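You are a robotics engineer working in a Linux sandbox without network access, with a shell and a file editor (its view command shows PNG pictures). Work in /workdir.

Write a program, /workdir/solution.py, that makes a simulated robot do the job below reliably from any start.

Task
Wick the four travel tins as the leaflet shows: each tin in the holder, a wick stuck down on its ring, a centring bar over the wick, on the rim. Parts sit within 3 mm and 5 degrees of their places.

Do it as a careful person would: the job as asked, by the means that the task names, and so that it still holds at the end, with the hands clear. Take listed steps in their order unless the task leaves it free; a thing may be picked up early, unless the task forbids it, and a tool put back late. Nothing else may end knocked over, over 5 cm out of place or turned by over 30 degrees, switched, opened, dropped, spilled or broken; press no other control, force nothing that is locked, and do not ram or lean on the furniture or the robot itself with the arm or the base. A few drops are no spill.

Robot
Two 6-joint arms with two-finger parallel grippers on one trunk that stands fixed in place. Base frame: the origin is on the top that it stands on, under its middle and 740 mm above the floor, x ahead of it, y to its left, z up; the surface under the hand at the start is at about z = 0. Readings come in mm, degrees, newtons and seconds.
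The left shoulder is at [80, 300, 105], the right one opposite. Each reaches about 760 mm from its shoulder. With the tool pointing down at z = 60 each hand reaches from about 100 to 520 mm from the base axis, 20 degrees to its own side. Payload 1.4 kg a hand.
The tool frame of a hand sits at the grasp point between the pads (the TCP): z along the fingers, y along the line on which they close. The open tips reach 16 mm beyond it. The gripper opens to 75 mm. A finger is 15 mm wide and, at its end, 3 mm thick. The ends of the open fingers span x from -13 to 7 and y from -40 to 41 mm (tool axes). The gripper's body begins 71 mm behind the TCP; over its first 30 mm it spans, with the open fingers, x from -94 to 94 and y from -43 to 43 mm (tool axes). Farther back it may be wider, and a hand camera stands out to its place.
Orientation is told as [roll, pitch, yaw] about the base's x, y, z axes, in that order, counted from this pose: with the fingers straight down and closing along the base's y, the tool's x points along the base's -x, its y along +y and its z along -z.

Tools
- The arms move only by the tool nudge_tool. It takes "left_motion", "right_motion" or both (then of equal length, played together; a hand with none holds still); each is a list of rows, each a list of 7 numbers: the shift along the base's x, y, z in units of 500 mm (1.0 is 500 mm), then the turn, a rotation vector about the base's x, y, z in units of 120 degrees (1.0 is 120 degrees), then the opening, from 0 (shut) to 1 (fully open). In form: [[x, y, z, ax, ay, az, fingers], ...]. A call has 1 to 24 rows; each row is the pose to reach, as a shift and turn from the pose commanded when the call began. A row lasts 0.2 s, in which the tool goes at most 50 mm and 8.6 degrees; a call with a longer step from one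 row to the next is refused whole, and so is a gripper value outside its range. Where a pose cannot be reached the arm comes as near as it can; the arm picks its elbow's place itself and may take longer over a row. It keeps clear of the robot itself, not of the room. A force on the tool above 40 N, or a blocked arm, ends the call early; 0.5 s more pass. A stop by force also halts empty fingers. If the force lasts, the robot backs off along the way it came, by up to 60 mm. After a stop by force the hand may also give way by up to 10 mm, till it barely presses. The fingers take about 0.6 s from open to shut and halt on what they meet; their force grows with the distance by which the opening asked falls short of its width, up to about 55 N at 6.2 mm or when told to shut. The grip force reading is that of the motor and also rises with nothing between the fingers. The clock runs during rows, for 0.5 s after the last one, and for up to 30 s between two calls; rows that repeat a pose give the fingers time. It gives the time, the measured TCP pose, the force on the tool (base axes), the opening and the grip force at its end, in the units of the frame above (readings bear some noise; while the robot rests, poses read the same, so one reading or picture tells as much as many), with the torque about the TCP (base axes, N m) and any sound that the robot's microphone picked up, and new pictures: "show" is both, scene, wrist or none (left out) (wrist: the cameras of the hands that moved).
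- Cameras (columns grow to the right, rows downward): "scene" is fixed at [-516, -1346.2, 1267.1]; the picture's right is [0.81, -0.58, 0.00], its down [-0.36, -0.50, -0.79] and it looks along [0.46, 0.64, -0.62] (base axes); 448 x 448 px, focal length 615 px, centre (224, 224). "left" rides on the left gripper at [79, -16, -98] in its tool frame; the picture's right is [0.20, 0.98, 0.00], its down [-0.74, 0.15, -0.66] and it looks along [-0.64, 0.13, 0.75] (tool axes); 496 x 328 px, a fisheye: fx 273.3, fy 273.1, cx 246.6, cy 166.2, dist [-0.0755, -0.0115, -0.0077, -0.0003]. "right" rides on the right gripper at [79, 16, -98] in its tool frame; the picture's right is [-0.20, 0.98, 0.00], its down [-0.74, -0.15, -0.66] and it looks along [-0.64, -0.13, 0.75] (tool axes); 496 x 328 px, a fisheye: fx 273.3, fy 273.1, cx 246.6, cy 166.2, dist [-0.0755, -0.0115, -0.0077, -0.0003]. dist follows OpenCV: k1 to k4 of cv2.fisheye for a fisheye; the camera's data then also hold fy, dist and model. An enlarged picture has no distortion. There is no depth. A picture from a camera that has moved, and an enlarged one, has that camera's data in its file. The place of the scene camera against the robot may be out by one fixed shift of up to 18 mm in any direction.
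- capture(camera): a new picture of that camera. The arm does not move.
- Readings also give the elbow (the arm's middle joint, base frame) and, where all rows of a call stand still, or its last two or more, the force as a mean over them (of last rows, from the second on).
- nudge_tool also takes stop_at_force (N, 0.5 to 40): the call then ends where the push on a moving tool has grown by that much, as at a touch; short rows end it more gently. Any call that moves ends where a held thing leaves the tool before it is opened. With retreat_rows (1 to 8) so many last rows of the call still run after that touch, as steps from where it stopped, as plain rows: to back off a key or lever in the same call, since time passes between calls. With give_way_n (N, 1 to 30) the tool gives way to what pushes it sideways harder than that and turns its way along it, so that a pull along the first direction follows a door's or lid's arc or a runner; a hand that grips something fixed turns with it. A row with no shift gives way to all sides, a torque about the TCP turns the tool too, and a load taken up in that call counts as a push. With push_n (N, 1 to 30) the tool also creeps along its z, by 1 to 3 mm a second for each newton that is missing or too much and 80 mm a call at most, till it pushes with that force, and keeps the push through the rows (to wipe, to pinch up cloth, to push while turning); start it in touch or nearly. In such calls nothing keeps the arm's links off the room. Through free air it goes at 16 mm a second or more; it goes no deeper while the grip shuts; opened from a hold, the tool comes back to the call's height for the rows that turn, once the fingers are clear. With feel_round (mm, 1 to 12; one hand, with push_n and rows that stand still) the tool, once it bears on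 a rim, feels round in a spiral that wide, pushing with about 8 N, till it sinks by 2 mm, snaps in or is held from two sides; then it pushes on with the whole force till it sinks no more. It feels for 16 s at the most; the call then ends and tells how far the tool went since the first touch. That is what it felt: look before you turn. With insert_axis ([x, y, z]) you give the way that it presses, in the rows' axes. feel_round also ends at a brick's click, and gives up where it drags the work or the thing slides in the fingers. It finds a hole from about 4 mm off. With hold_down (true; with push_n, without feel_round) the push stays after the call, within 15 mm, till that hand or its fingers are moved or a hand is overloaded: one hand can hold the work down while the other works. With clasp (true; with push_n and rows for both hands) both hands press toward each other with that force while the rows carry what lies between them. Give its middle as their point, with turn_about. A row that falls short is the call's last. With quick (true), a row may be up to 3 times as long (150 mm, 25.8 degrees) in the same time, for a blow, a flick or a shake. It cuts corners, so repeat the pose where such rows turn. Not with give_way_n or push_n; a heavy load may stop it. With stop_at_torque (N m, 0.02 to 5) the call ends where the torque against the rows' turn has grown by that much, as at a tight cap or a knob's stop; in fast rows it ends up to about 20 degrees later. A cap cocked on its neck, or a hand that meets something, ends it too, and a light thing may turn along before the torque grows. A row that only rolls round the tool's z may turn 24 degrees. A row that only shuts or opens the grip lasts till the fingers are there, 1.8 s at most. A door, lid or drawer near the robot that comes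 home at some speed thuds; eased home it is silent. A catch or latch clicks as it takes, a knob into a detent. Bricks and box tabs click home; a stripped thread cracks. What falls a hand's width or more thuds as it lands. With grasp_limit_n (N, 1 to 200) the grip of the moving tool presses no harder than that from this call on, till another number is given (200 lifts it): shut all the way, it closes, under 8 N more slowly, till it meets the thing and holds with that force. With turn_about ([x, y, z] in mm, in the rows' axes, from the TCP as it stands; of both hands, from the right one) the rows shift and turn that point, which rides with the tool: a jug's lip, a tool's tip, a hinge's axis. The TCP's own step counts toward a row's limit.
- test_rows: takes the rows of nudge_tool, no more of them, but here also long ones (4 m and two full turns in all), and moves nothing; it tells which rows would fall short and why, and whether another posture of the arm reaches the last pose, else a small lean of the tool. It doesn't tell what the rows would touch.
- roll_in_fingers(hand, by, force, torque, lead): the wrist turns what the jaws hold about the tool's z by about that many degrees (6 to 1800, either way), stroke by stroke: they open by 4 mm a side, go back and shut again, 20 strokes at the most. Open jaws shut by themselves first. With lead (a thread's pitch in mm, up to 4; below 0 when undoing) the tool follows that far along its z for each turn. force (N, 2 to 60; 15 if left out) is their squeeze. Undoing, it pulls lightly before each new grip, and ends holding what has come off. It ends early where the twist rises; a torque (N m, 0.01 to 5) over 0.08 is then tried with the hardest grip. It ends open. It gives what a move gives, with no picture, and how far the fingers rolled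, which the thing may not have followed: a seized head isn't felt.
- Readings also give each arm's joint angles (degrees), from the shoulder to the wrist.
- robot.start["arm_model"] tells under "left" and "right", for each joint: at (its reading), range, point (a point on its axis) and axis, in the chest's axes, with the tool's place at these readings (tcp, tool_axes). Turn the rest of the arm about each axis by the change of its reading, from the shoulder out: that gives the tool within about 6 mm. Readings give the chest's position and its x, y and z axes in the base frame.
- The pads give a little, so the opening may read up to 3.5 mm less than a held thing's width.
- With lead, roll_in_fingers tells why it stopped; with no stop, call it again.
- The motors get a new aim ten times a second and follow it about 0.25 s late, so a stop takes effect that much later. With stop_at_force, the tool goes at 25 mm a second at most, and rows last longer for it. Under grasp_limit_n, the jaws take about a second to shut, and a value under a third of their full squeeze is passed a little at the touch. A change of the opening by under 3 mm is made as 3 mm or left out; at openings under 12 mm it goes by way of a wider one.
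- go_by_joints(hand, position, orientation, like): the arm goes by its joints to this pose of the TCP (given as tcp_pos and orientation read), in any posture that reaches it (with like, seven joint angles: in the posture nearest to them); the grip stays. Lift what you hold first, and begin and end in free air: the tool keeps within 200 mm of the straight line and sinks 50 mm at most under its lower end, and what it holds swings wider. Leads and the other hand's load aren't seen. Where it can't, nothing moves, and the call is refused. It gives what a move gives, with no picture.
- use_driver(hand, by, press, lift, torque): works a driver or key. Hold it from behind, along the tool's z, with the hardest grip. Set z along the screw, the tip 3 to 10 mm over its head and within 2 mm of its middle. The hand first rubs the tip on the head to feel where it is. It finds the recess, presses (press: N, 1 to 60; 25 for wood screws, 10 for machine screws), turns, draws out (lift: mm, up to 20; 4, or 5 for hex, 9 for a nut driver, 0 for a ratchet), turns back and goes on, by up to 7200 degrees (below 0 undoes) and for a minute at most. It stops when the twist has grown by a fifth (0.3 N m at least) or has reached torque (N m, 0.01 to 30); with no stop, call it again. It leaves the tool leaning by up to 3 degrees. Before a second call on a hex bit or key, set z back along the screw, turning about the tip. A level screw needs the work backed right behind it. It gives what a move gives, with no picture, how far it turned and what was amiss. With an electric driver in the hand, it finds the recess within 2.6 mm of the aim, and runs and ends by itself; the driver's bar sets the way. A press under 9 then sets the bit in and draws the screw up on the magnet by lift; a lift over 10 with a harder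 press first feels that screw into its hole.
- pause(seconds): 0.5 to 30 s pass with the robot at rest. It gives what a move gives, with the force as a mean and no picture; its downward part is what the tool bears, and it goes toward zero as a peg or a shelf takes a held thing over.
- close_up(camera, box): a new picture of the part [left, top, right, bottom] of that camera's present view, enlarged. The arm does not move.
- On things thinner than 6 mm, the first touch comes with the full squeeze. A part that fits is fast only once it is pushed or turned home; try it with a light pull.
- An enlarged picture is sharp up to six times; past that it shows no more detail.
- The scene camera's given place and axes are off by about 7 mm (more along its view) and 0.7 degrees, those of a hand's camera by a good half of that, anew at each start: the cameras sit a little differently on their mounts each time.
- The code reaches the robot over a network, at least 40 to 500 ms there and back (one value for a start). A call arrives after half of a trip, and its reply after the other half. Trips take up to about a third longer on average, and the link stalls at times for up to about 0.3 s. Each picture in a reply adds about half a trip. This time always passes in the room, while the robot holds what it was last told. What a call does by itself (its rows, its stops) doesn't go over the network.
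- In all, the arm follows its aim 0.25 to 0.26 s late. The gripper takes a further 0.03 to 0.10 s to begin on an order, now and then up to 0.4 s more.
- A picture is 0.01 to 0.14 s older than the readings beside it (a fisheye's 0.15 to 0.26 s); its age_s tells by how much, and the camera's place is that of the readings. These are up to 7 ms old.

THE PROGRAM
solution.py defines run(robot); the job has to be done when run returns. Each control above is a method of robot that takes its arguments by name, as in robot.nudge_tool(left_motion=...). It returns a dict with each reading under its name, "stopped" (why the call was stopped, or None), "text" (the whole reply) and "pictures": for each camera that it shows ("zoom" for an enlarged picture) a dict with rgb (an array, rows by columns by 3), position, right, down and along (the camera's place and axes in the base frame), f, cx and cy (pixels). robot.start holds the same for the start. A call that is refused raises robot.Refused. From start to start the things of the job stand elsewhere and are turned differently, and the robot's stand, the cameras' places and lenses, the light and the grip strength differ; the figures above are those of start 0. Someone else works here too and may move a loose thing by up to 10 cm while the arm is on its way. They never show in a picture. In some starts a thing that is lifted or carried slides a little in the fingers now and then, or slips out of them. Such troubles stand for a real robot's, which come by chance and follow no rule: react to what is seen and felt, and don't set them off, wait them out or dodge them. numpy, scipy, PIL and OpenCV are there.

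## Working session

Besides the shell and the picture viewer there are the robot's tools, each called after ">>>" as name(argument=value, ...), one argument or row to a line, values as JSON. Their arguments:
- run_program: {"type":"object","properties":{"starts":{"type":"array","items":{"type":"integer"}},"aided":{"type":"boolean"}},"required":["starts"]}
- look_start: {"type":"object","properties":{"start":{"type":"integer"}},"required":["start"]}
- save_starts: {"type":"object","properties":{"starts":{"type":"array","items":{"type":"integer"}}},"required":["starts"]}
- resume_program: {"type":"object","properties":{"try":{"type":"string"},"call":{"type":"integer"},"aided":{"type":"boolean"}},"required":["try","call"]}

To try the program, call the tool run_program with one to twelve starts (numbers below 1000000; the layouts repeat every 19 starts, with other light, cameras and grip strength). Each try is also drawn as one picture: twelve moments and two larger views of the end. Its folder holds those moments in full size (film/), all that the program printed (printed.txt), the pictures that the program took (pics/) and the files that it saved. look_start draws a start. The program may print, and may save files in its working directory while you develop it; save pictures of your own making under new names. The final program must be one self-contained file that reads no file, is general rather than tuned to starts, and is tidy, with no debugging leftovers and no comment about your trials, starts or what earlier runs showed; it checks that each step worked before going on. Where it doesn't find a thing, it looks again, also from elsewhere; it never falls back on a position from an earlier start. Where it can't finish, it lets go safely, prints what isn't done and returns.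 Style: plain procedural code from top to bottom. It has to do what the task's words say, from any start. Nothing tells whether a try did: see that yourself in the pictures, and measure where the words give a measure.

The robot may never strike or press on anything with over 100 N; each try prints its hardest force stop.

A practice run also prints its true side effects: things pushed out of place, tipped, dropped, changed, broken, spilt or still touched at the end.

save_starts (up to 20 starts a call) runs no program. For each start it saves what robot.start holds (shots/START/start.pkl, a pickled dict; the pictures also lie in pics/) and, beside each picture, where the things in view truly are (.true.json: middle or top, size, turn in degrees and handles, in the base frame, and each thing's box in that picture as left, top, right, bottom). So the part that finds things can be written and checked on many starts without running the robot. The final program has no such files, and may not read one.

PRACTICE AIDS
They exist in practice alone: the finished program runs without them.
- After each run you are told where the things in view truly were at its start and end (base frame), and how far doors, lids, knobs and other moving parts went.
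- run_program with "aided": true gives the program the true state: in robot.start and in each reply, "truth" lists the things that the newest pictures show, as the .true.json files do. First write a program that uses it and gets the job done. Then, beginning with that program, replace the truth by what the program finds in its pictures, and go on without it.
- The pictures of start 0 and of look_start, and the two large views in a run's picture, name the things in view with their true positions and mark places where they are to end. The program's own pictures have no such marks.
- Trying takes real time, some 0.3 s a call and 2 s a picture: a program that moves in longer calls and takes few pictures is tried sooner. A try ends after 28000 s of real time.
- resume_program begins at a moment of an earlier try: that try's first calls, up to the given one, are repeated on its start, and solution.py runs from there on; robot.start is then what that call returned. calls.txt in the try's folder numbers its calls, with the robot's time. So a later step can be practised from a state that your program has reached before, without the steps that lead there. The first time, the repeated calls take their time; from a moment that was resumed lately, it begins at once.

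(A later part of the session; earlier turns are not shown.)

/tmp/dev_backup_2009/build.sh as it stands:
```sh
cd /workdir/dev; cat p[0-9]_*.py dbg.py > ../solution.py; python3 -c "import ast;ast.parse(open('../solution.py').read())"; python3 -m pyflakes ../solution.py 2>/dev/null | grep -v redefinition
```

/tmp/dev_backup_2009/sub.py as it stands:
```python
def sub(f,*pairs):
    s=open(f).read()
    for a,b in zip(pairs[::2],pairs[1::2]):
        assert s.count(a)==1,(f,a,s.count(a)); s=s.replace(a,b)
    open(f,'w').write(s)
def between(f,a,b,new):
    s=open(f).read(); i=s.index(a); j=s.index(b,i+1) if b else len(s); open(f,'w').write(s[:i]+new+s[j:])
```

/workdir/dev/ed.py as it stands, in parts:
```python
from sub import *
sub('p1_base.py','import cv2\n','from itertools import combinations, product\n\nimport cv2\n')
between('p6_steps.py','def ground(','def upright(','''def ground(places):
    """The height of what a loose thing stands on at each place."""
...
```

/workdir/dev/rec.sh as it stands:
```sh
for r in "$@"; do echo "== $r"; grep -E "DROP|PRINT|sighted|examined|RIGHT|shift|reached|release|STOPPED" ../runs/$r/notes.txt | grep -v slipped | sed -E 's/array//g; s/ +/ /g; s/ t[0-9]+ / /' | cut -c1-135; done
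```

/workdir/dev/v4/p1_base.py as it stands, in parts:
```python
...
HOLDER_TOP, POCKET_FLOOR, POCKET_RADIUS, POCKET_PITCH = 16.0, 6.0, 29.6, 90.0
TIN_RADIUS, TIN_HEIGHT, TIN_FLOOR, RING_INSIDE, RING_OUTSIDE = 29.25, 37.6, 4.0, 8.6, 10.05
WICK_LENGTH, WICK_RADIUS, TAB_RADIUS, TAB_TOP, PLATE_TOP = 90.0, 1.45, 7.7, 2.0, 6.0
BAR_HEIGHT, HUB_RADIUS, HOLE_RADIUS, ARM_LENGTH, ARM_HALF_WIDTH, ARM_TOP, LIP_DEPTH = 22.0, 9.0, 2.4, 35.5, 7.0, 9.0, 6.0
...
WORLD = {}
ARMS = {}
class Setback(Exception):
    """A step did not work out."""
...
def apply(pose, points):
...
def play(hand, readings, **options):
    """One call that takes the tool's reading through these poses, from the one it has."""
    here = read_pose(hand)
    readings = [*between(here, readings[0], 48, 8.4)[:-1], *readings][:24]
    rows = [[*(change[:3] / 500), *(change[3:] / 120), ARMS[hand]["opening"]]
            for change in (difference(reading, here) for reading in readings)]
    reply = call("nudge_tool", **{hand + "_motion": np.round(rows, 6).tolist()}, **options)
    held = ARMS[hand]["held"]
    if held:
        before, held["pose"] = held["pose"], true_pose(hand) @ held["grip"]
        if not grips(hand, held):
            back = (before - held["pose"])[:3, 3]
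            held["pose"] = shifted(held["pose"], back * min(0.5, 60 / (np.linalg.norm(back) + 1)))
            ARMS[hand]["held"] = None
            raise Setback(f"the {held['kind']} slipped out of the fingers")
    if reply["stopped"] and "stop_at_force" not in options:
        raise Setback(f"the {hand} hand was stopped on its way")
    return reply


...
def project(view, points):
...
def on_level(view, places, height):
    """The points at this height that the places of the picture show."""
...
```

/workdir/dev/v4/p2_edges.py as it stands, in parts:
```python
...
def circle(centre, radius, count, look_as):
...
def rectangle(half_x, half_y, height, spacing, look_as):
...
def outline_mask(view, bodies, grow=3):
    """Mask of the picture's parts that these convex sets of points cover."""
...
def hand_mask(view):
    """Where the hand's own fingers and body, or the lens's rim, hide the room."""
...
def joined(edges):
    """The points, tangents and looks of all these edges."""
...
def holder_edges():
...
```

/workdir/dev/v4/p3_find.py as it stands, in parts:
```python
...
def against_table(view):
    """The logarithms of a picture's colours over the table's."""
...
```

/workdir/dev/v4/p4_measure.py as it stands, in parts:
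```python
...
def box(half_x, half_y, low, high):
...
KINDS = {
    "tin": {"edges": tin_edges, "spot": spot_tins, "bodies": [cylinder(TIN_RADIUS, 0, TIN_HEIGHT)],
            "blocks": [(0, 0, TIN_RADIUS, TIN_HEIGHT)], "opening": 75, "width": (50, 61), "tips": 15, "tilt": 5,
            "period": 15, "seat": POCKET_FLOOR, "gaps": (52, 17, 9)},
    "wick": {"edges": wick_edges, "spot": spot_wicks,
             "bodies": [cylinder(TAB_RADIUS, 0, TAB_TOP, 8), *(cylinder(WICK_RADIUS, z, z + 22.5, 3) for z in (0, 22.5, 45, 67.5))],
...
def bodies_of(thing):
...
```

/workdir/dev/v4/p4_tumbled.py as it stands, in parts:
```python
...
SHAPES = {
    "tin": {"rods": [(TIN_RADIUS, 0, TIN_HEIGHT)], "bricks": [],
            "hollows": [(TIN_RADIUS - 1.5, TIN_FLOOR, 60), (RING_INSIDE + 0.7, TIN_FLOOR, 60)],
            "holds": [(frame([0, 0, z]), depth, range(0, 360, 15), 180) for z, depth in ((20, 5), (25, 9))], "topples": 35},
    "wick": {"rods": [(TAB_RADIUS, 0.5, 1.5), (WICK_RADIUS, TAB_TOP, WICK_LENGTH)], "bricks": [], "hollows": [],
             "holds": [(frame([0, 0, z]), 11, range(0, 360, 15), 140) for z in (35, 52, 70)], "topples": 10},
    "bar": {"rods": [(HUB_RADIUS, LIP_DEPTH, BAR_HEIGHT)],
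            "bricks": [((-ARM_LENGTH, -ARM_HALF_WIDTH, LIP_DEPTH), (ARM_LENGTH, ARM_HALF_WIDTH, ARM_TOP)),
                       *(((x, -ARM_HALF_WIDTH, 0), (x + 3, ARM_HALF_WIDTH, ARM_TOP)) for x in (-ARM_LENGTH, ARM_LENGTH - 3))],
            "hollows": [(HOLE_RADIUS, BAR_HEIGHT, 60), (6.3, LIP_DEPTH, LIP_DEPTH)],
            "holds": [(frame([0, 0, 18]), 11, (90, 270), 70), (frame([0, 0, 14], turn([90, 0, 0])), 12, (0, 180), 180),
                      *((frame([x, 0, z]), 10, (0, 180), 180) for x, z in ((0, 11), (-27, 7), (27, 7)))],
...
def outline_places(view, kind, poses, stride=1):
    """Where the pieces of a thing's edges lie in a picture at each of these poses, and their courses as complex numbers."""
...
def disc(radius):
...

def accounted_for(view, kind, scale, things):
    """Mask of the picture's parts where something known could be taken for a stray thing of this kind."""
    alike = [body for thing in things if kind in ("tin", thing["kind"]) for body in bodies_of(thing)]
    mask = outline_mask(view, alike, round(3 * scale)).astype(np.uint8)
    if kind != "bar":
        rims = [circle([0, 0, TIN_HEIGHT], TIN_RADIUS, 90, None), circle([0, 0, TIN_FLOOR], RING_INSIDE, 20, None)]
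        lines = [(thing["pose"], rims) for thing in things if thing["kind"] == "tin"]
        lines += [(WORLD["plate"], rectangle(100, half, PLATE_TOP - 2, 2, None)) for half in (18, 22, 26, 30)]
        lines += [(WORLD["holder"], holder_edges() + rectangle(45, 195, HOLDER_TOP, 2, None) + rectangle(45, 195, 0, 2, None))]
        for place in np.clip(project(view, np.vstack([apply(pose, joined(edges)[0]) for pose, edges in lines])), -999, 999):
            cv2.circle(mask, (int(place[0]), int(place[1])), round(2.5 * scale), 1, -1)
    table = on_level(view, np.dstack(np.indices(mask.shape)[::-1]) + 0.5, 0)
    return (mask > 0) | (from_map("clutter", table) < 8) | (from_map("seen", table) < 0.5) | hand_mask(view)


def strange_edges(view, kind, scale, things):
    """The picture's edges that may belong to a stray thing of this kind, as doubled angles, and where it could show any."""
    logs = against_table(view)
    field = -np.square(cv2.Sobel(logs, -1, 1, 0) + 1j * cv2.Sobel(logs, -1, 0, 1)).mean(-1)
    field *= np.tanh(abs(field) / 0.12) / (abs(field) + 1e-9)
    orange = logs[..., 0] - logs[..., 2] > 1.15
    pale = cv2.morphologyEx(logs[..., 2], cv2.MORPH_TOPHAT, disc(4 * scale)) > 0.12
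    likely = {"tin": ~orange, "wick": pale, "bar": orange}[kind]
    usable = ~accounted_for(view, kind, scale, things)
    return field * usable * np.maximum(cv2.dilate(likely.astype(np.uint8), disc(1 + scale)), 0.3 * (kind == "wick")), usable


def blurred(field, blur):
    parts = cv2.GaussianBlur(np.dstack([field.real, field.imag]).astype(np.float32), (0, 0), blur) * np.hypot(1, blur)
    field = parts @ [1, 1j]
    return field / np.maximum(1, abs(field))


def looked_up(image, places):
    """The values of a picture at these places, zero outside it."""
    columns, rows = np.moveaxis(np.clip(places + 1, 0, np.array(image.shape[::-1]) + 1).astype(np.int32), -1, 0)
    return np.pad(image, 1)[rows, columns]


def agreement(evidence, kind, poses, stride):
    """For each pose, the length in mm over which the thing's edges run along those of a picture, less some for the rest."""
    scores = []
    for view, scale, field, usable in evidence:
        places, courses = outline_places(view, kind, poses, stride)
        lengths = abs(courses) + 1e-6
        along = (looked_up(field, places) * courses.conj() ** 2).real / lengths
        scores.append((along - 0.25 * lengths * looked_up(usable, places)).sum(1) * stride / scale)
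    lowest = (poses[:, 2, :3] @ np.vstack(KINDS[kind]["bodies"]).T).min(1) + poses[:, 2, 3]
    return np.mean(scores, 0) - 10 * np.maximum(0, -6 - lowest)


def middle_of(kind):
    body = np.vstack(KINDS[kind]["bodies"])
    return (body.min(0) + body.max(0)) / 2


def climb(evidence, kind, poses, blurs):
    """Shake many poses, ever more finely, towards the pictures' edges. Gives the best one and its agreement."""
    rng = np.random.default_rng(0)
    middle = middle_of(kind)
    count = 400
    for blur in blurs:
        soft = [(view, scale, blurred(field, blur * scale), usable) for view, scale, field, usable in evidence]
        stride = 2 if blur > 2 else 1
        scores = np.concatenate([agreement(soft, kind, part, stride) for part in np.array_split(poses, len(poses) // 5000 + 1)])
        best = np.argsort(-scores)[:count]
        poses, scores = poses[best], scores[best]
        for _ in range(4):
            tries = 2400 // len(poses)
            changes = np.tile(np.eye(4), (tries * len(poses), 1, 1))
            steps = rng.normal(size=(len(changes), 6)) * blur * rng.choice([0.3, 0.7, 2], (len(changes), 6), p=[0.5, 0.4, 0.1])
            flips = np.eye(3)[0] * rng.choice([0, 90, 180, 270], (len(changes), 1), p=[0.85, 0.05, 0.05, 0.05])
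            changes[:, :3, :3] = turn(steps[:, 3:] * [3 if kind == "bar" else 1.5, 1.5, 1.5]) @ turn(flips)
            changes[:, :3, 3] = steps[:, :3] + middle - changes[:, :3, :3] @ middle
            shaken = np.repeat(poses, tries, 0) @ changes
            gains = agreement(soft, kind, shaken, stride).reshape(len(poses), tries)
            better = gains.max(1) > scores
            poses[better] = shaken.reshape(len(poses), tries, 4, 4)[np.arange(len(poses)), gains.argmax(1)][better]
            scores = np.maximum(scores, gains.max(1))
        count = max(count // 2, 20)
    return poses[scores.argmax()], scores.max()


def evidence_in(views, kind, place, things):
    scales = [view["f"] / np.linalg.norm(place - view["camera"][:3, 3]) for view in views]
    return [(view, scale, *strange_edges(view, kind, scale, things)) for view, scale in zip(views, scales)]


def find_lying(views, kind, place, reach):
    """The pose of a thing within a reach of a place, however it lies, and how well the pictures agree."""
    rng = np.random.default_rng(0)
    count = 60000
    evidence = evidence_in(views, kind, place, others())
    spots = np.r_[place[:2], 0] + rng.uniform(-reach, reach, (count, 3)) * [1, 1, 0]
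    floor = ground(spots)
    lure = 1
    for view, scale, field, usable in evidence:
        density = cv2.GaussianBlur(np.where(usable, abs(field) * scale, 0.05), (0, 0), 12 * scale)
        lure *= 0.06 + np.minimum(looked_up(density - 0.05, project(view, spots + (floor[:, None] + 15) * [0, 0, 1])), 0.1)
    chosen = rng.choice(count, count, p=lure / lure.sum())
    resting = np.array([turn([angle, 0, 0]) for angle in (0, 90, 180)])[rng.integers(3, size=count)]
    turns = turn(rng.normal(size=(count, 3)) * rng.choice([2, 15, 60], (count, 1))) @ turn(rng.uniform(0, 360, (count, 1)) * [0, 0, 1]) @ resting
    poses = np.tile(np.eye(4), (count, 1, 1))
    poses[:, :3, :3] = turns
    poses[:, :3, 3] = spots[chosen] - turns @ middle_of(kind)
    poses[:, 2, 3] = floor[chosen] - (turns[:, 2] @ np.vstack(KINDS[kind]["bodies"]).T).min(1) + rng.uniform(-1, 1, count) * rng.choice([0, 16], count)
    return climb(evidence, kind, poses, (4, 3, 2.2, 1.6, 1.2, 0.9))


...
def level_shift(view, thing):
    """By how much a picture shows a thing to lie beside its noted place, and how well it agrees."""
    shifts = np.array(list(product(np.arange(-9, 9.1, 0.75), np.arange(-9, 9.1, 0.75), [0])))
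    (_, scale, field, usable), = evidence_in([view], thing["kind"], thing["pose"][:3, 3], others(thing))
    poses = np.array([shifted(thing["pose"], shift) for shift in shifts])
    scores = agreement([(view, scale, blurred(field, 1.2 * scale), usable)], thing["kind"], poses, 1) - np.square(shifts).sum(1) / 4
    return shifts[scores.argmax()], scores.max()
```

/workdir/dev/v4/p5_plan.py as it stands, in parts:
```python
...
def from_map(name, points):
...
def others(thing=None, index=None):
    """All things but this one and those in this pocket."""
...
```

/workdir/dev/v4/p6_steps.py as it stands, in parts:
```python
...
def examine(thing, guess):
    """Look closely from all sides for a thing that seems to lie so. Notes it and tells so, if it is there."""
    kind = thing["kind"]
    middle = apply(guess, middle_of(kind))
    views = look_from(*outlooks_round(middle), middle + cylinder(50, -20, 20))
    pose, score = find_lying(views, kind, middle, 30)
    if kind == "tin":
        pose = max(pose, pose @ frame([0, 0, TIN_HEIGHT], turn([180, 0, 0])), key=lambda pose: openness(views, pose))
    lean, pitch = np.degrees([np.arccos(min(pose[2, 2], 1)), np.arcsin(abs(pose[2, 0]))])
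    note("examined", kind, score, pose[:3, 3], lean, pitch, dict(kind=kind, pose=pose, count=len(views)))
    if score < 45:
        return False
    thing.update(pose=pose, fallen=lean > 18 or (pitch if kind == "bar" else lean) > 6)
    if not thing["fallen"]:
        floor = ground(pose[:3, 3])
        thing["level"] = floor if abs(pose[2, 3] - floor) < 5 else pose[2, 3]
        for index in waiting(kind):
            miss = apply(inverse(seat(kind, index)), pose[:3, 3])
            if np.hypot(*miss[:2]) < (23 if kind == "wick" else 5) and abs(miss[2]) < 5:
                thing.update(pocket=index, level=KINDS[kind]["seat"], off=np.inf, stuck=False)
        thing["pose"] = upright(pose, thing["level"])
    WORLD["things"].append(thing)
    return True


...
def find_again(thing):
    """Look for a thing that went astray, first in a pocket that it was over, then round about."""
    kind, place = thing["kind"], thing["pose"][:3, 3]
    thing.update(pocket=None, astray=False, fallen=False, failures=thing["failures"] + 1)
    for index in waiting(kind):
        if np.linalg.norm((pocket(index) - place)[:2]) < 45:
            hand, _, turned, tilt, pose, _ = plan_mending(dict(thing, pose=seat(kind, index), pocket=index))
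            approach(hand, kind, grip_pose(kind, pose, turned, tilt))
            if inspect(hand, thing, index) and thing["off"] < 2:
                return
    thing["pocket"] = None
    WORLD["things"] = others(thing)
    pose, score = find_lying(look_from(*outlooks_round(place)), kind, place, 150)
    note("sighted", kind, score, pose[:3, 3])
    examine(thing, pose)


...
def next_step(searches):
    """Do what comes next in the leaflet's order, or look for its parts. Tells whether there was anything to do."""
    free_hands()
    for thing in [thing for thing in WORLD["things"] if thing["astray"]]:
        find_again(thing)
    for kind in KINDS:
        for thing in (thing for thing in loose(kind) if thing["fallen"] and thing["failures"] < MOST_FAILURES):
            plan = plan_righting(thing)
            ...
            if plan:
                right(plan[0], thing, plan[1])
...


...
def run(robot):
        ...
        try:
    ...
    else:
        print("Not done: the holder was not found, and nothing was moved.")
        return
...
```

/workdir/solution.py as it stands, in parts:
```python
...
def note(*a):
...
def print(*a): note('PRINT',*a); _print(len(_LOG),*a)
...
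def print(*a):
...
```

```bash
cd /workdir/dev; export OMP_NUM_THREADS=1 OPENBLAS_NUM_THREADS=1; python3 - <<'EOF'
from sub import *
f='p4_tumbled.py'
between(f,'def accounted_for','def blurred','''def accounted_for(view, kind, scale, things):
    """Mask of the picture's parts where something known could be taken for a stray thing of this kind."""
    alike = [body for thing in things if kind in ("tin", thing["kind"]) for body in bodies_of(thing)]
    mask = outline_mask(view, alike, round(3 * scale)).astype(np.uint8)
    lines = [(WORLD["holder"], holder_edges() + rectangle(45, 195, HOLDER_TOP, 2, None) + rectangle(45, 195, 0, 2, None))]
    if kind != "bar":
        rims = [circle([0, 0, TIN_HEIGHT], TIN_RADIUS, 90, None), circle([0, 0, TIN_FLOOR], RING_INSIDE, 20, None)]
        lines += [(thing["pose"], rims) for thing in things if thing["kind"] == "tin"]
        lines += [(WORLD["plate"], rectangle(100, half, PLATE_TOP - 2, 2, None)) for half in (18, 22, 26, 30)]
    for place in np.clip(project(view, np.vstack([apply(pose, joined(edges)[0]) for pose, edges in lines])), -999, 999):
        cv2.circle(mask, (int(place[0]), int(place[1])), round(2.5 * scale), 1, -1)
    table = on_level(view, np.dstack(np.indices(mask.shape)[::-1]) + 0.5, 0)
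    return (mask > 0) | (from_map("clutter", table) < 8) | (from_map("seen", table) < 0.5) | hand_mask(view)


def evidence_in(view, kind, place, things):
    """What a picture tells of a stray thing near a place: its scale, the edges that may be the thing's (as doubled angles),
    where it could show any, and how far each pixel lies from the thing's colour."""
    scale = view["f"] / np.linalg.norm(place - view["camera"][:3, 3])
    logs = against_table(view)
    field = -np.square(cv2.Sobel(logs, -1, 1, 0) + 1j * cv2.Sobel(logs, -1, 0, 1)).mean(-1)
    field *= np.tanh(abs(field) / 0.12) / (abs(field) + 1e-9)
    red, light, blue = np.moveaxis(logs, -1, 0)
    orange = red - blue > 1.15
    pale = cv2.morphologyEx(blue, cv2.MORPH_TOPHAT, disc(4 * scale)) > 0.12
    likely = cv2.dilate({"tin": ~orange, "wick": pale, "bar": orange}[kind].astype(np.uint8), disc(1 + scale))
    coloured = {"tin": ~orange, "wick": (red - light > 0.12) & (blue - light > -0.22) & (light > -0.3), "bar": red - light > 0.62}[kind]
    usable = ~accounted_for(view, kind, scale, things)
    return {"view": view, "scale": scale, "edges": field * usable * np.maximum(likely, 0.3 * (kind == "wick")), "usable": usable,
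            "off colour": distance_transform_edt(~(coloured | hand_mask(view))) / scale}


''')
between(f,'def blurred','def looked_up','''def softened(evidence, blur):
    """The same evidence, for poses that may be off by about so many mm."""
    edges, width = evidence["edges"], blur * evidence["scale"]
    edges = cv2.GaussianBlur(np.dstack([edges.real, edges.imag]).astype(np.float32), (0, 0), width) @ [1, 1j] * np.hypot(1, width)
    return evidence | {"edges": edges / np.maximum(1, abs(edges)), "off colour": np.minimum(evidence["off colour"] / blur / 2, 1)}


''')
between(f,'def agreement','def middle_of','''def agreement(evidence, kind, poses, stride):
    """For each pose, the length in mm over which the thing's edges run along those of a picture,
    less some for the rest of them and for wrong colours."""
    core = SHAPES[kind]["core"] @ poses[:, :3, :3].transpose(0, 2, 1) + poses[:, None, :3, 3]
    scores = []
    for each in evidence:
        places, courses = outline_places(each["view"], kind, poses, stride)
        lengths = abs(courses) + 1e-6
        along = (looked_up(each["edges"], places) * courses.conj() ** 2).real / lengths
        scores.append((along - 0.25 * lengths * looked_up(each["usable"], places)).sum(1) * stride / each["scale"]
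                      - 10 * looked_up(each["off colour"], project(each["view"], core)).sum(1))
    lowest = (poses[:, 2, :3] @ np.vstack(KINDS[kind]["bodies"]).T).min(1) + poses[:, 2, 3]
    return np.mean(scores, 0) - 10 * np.maximum(0, -6 - lowest)


''')
between(f,'def evidence_in(views','def find_lying','')
sub(f,'''soft = [(view, scale, blurred(field, blur * scale), usable) for view, scale, field, usable in evidence]''','soft = [softened(each, blur) for each in evidence]',
'evidence = evidence_in(views, kind, place, others())','evidence = [evidence_in(view, kind, place, others()) for view in views]',
'''    for view, scale, field, usable in evidence:
        density = cv2.GaussianBlur(np.where(usable, abs(field) * scale, 0.05), (0, 0), 12 * scale)
        lure *= 0.06 + np.minimum(looked_up(density - 0.05, project(view, spots + (floor[:, None] + 15) * [0, 0, 1])), 0.1)''',
'''    for each in evidence:
        density = cv2.GaussianBlur(np.where(each["usable"], abs(each["edges"]) * each["scale"], 0.05), (0, 0), 12 * each["scale"])
        lure *= 0.06 + np.minimum(looked_up(density - 0.05, project(each["view"], spots + (floor[:, None] + 15) * [0, 0, 1])), 0.1)''',
'''    (_, scale, field, usable), = evidence_in([view], thing["kind"], thing["pose"][:3, 3], others(thing))
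''','''    evidence = softened(evidence_in(view, thing["kind"], thing["pose"][:3, 3], others(thing)), 1.2)
''',
'agreement([(view, scale, blurred(field, 1.2 * scale), usable)], thing["kind"]','agreement([evidence], thing["kind"]',
'''(RING_INSIDE + 0.7, TIN_FLOOR, 60)],
''','''(RING_INSIDE + 0.7, TIN_FLOOR, 60)], "core": np.zeros((0, 3)),
''',
'''"bricks": [], "hollows": [],
''','''"bricks": [], "hollows": [],
             "core": np.linspace([0, 0, 8], [0, 0, 86], 9),
''',
'''(6.3, LIP_DEPTH, LIP_DEPTH)],
''','''(6.3, LIP_DEPTH, LIP_DEPTH)], "core": np.linspace([-32, 0, 7.5], [32, 0, 7.5], 9),
''')
EOF
cat off.py | head -40; sh build.sh; time python3 f12.py wide wickbar
```

```text
"""offline helpers"""
import sys,pickle,types,glob,time,numpy as np,cv2
from truth import start,truth
from mont import mont
from scipy.ndimage import gaussian_filter
def load(parts=None):
    parts=parts or sorted(glob.glob('/workdir/dev/p[0-9]_*.py'))
    m=types.ModuleType('sol'); exec(compile(''.join(open(p).read() for p in parts),'sol','exec'),m.__dict__); m.note=print; return m
def init(m,S):
    st=start(S%19); m.WORLD.clear(); m.WORLD.update(robot=types.SimpleNamespace(start=st),now=st,things=[],plate=m.frame([0,0,-1000]))
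    for h in m.HANDS: m.set_up_arm(h)
def views(path):
    D=pickle.load(open(path+'/log.pkl','rb'))
    for v in D['views']:
        if v['rgb'].ndim<3: v['rgb']=cv2.imdecode(v['rgb'],1)
        v['image']=gaussian_filter(v['rgb'].astype(np.float32),(.6,.6,0)); v.pop('classes',None)
    return D
def dots(m,view,P,im=None,sc=1.5,col=(255,0,255)):
    if im is None: im=cv2.resize(view['rgb'][:,:,::-1],None,fx=sc,fy=sc,interpolation=cv2.INTER_CUBIC)
    for q in m.project(view,P):
        if np.all(np.abs(q)<3000): cv2.circle(im,(int((q[0]*sc-.5)*16),int((q[1]*sc-.5)*16)),14,col,-1,cv2.LINE_AA,4)
    return im
PAL=np.array([[60,130,40],[200,200,200],[60,170,210],[0,0,0],[0,0,0]],np.float32)
def paint(sh): return np.clip(sh[...,:5]@PAL+(1-sh[...,5:])*[90,0,60],0,255).astype(np.uint8)
np.set_printoptions(suppress=True,linewidth=200,precision=2)
wick found [29, 39, 51, 61, 63, 64, 69, 71, 76, 79, 82, 83, 86, 86, 88, 90, 92, 92, 92, 92, 97, 106, 108] 
  absent [23, 24] 
  missed ['107/763 wick t29>46 d26 s17', '108/203 wick t0>76 d44 s15', '108/233 wick t0>86 d46 s29', '108/266 wick t0>82 d43 s31', '108/293 wick t0>90 d47 s28', '108/320 wick t0>52 d151 s15', '108/345 wick t0>50 d155 s17']
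bar found [48, 48, 57, 62, 63, 69, 70, 71, 72, 74, 75, 77, 78, 90, 91, 91, 93, 98, 101, 105, 108, 110, 113, 115, 115, 116, 121, 130, 133, 135, 137, 138, 142, 143, 146, 149, 150, 152, 153, 157, 158, 158, 158, 158, 158, 159, 160, 160, 164, 171, 172, 173, 176, 178, 186, 205] 
  absent [12] 
  missed ['110/515 bar t0>90 d132 s84', '112/410 bar t0>146 d225 s0']
real	4m18.061s
user	8m17.468s
sys	0m5.205s
```

View /workdir/pics/z.png

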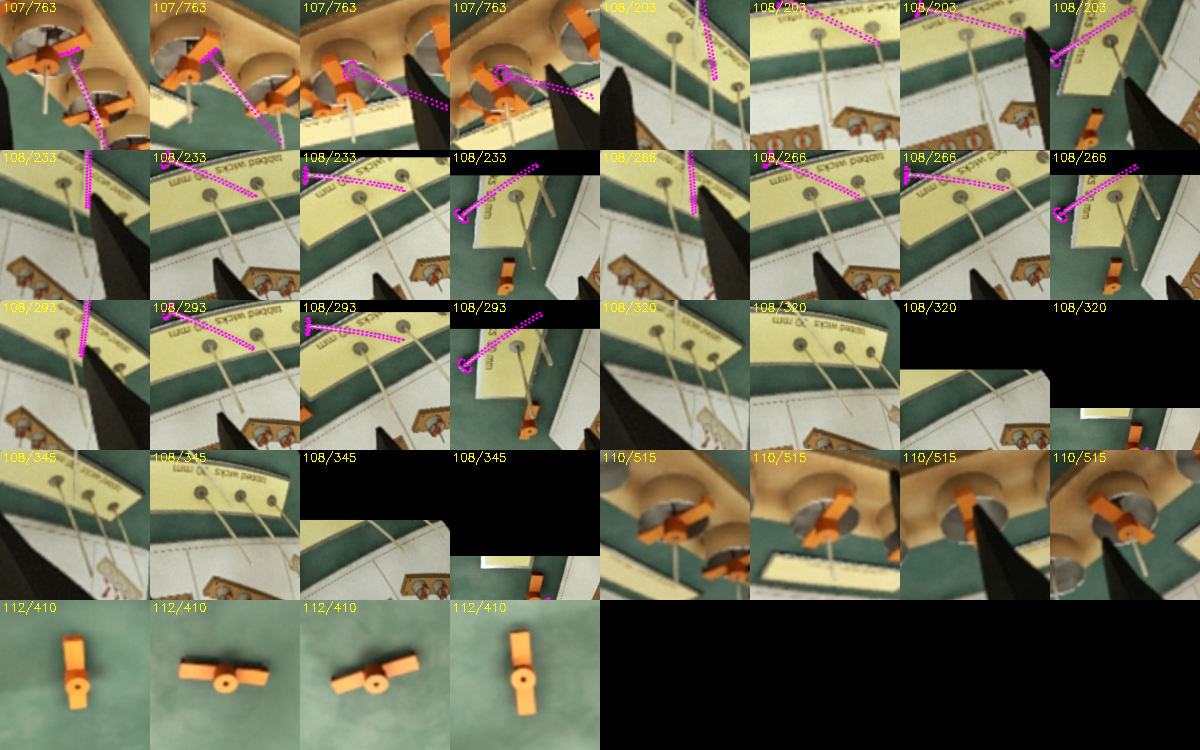

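```bash
cd /workdir/dev; sh rec.sh 022_start108 | head -24; grep -n -B12 "sighted" ../runs/022_start108/notes.txt | head -30 | cut -c1-150; sh rec.sh 022_start110 | tail -16
```

```text
== 022_start108
180 v59 DROP wick 0
194 v63 sighted wick 28.55 [ 453.4 -517.6 2.4]
203 v67 examined wick 70.03 [ 448.4 -424.4 11.6] 95.58 28.72
203 v67 RIGHT wick ('right', ([ 445.1, -498.7, 17.8]), [0.42, 0.28, -0.87], ([-2.3, 3.7, 70. ]))
207 v68 shift [3.8 1.5 0. ] 75.03
209 v68 reached [-1.3 -1.5 4. 0.1 -0. -0.2]
210 v68 PRINT Trying again: the fingers missed the wick.
224 v72 sighted wick 34.50 [ 447.3 -419.9 4.1]
233 v76 examined wick 69.19 [ 441.7 -421.6 11.2] 93.23 14.96
233 v76 RIGHT wick ('right', ([ 437.4, -460.9, 20.1]), [0.35, 0.5, -0.79], ([-1.2, 2.7, 35.2]))
237 v77 shift [2.2 0. 0. ] 71.26
243 v77 reached [ 2.8 2.6 2.1 0.7 -1.3 0.1]
244 v77 PRINT Trying again: the fingers missed the wick.
257 v81 sighted wick 38.86 [ 460.4 -420.2 3.7]
266 v85 examined wick 66.12 [ 454.1 -423. 11.2] 94.33 9.77
266 v85 RIGHT wick ('right', ([ 452.4, -462.5, 18.6]), [0.39, 0.34, -0.85], ([-0.6, 1.5, 35.3]))
270 v86 shift [3.8 0.8 0. ] 71.43
272 v86 reached [ 3.4 4.8 15. 3.6 -2.3 -0.5]
273 v86 PRINT Trying again: the fingers do not get round the wick.
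284 v90 sighted wick 38.74 [ 464.9 -406.6 8.6]
293 v94 examined wick 69.84 [ 474.3 -501.1 2.5] 83.63 2.32
293 v94 RIGHT wick ('right', ([ 466.2, -431.3, 21.2]), [-0.06, -0.04, -1.0], ([ 0. , -1. , 70.2]))
299 v95 shift [0. 0. 0.] 9.05
45-154 v55 t248 held 0.64 [-0.1  0.1  0.1 -0.  -0.1 -0. ]
46-154 v55 t248 aim 17 [-0.6  0.5  3.6 -0.2  0.   0. ]
47-158 v55 t254 crept [ 0.7 -0.8  9.8 -0.3  0.  -0. ]
48-159 v55 t255 lower False [-0.4 -1.   0.3 -0.3 -0.1 -0.1] [0.1, -0.4, 7.3]
49-160 v55 t256 lower False [-0.2 -1.2 -1.  -0.3 -0.2  0.1] [-0.1, 1.2, 13.7]
50-161 v55 t257 lower False [ 0.7 -1.1 -3.  -0.3 -0.1  0. ] [-2.3, 2.7, 18.2]
51-165 v57 t260 sits 0.95 [ 0.3 -1.3  1. ] 0.42 0
52-165 v57 t260 PLAN wick right [ 446. -394.] 300 11 [ 310. -225.] 2
53-173 v58 t279 size_up 0.95 [-0.   0.3 -0.9  0.1  0.8 -0.2]
54-176 v59 t283 size_up 0.85 [ 0.3  0.   0.   0.   0.7 -1.7]
55-180 v59 t291 DROP wick 0
56-182 v59 t294 PRINT Trying again: the wick slipped out of the fingers.
57:194 v63 t313 sighted wick 28.55 [ 453.4 -517.6    2.4]
58-203 v67 t335 examined wick 70.03 [ 448.4 -424.4   11.6] 95.58 28.72
59-203 v67 t335 RIGHT wick ('right', array([ 445.1, -498.7,   17.8]), [0.42, 0.28, -0.87], array([-2.3,  3.7, 70. ]))
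60-207 v68 t350 shift [3.8 1.5 0. ] 75.03
61-209 v68 t354 reached [-1.3 -1.5  4.   0.1 -0.  -0.2]
62-210 v68 t355 PRINT Trying again: the fingers missed the wick.
63:224 v72 t377 sighted wick 34.50 [ 447.3 -419.9    4.1]
64-233 v76 t398 examined wick 69.19 [ 441.7 -421.6   11.2] 93.23 14.96
65-233 v76 t398 RIGHT wick ('right', array([ 437.4, -460.9,   20.1]), [0.35, 0.5, -0.79], array([-1.2,  2.7, 35.2]))
66-237 v77 t412 shift [2.2 0.  0. ] 71.26
67-243 v77 t420 reached [ 2.8  2.6  2.1  0.7 -1.3  0.1]
68-244 v77 t422 PRINT Trying again: the fingers missed the wick.
69:257 v81 t443 sighted wick 38.86 [ 460.4 -420.2    3.7]
70-266 v85 t464 examined wick 66.12 [ 454.1 -423.    11.2] 94.33 9.77
71-266 v85 t464 RIGHT wick ('right', array([ 452.4, -462.5,   18.6]), [0.39, 0.34, -0.85], array([-0.6,  1.5, 35.3]))
72-270 v86 t477 shift [3.8 0.8 0. ] 71.43
73-272 v86 t481 reached [ 3.4  4.8 15.   3.6 -2.3 -0.5]
74-273 v86 t482 PRINT Trying again: the fingers do not get round the wick.
601 v166 sighted bar 142.38 [ 195.8 -148.7 9.5]
613 v170 examined bar 229.61 [ 195.2 -148.5 10.9] 88.50 3.43
613 v170 RIGHT bar ('left', ([ 188.3, -160.6, 23. ]), [-0.23, -0.03, -0.97], ([ 0.3, -2. , 14. ]))
622 v171 shift [ 0. -1.5 0. ] 231.27
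624 v171 reached [ 0.9 0.6 -1.7 0.2 -0.1 0. ]
627 v171 release [359.7 187.3 27.4] [-0.25, -0.51, 0.82] [-0.24, -0.82, -0.52]
646 v175 sighted bar 173.85 [362.5 172.2 5.5]
655 v179 examined bar 232.45 [362.6 171.1 4.8] 86.41 3.76
655 v179 RIGHT bar ('left', ([355.8, 149.3, 15.8]), [0.44, 0.07, -0.89], ([-0. , 0.9, 18.5]))
661 v180 shift [-0.8 2.2 0. ] 208.95
663 v180 reached [-1.7 -0.8 5. -0.3 -0.1 0.1]
666 v180 release [172.3 30.1 35.7] [0.2, 0.1, 0.97] [-0.8, -0.21, -0.56]
687 v184 sighted bar 160.68 [173.6 21.9 -3.7]
701 v188 examined bar 233.26 [174.4 21.3 -2.3] 1.47 0.26
718 v190 DROP bar 0
753 v195 PRINT All four tins are wicked.
```

```bash
cd /workdir/dev; export OMP_NUM_THREADS=1 OPENBLAS_NUM_THREADS=1; python3 - <<'EOF'
from sub import *
f='p4_tumbled.py'
sub(f,'''    orange = red - blue > 1.15
''','''    wood = outline_mask(view, [apply(WORLD["holder"], box(45, 195, 0, HOLDER_TOP))])
    orange = (red - blue > np.where(wood, 1.15, 0.9)) & (red - light > np.where(wood, 0.62, 0.45))
''','''"bar": red - light > 0.62}''','''"bar": orange}''')
EOF
time python3 f12.py wide bar; cp ../pics/z.png ../pics/z1.png; time python3 f12.py close wickbar
```

```text
bar found [50, 62, 73, 73, 76, 83, 100, 101, 106, 109, 110, 116, 119, 119, 122, 130, 132, 140, 142, 150, 151, 151, 152, 152, 152, 157, 158, 158, 159, 159, 160, 160, 160, 161, 161, 164, 166, 171, 172, 172, 172, 173, 174, 176, 181, 183, 186, 186, 186, 187, 189, 190, 191, 193, 195, 198, 208] 
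  absent [2] 
  missed ['110/515 bar t0>94 d133 s104']
wick found [69, 73, 78, 85, 85, 87, 87, 96, 98, 105, 105, 107, 111, 117, 118, 124, 124, 125, 127, 137, 139, 141] 
  absent [9, 10, 15, 18, 19, 20, 21, 37, 44] 
  missed ['107/763 wick t29>148 d17 s38']
bar found [116, 138, 167, 168, 188, 195, 197, 198, 198, 201, 202, 204, 207, 208, 208, 208, 209, 212, 212, 213, 214, 214, 215, 220, 220, 221, 221, 221, 222, 223, 224, 224, 226, 226, 227, 228, 228, 229, 230, 230, 232, 232, 233, 234, 234, 238, 238, 240, 241, 246, 256, 282] 
  absent [0, 0, 0, 0, 0, 5, 6] 
  missed []
real	2m31.407s
user	4m37.038s
sys	0m4.474s

real	3m17.437s
user	6m25.282s
sys	0m3.144s
```

```bash
cd /workdir/dev; export OMP_NUM_THREADS=1 OPENBLAS_NUM_THREADS=1; python3 - <<'EOF'
from sub import *
sub('p1_base.py','''            ARMS[hand]["held"] = None
            raise Setback(f"the {held['kind']} slipped out of the fingers")
''','''            ARMS[hand]["held"] = None
            for bar in (thing for thing in WORLD["things"] if thing["kind"] == "bar" and thing["pocket"] is not None):
                bar["astray"] |= np.linalg.norm((bar["pose"] - held["pose"])[:2, 3]) < 160
            raise Setback(f"the {held['kind']} slipped out of the fingers")
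''')
sub('p6_steps.py','if score < 45:','if score < 55:',
'''    for thing in [thing for thing in WORLD["things"] if thing["astray"]]:
        find_again(thing)
''','''    for thing in sorted(WORLD["things"], key=lambda thing: thing["pocket"] is None):
        if thing["astray"]:
            find_again(thing)
''',
'''print("Not done: the holder was not found, and nothing was moved.")''','''print("Not done: the work place was not made out, and nothing was moved.")''',
'''    """Look for a thing that went astray, first in a pocket that it was over, then round about."""''',
'''    """Look for a thing that went astray or may have been hit, first in a pocket that it was over, then round about."""''')
EOF
cat > build_final.sh <<'EOF'
cd /workdir/dev; cat p[0-9]_*.py | grep -v '^ *note(' > ../solution.py; python3 -c "import ast;ast.parse(open('../solution.py').read())"; python3 -m pyflakes ../solution.py
EOF
sh build_final.sh; wc -l ../solution.py; sh build.sh
```

```text
1911 ../solution.py
python3.13: No module named pyflakes
```

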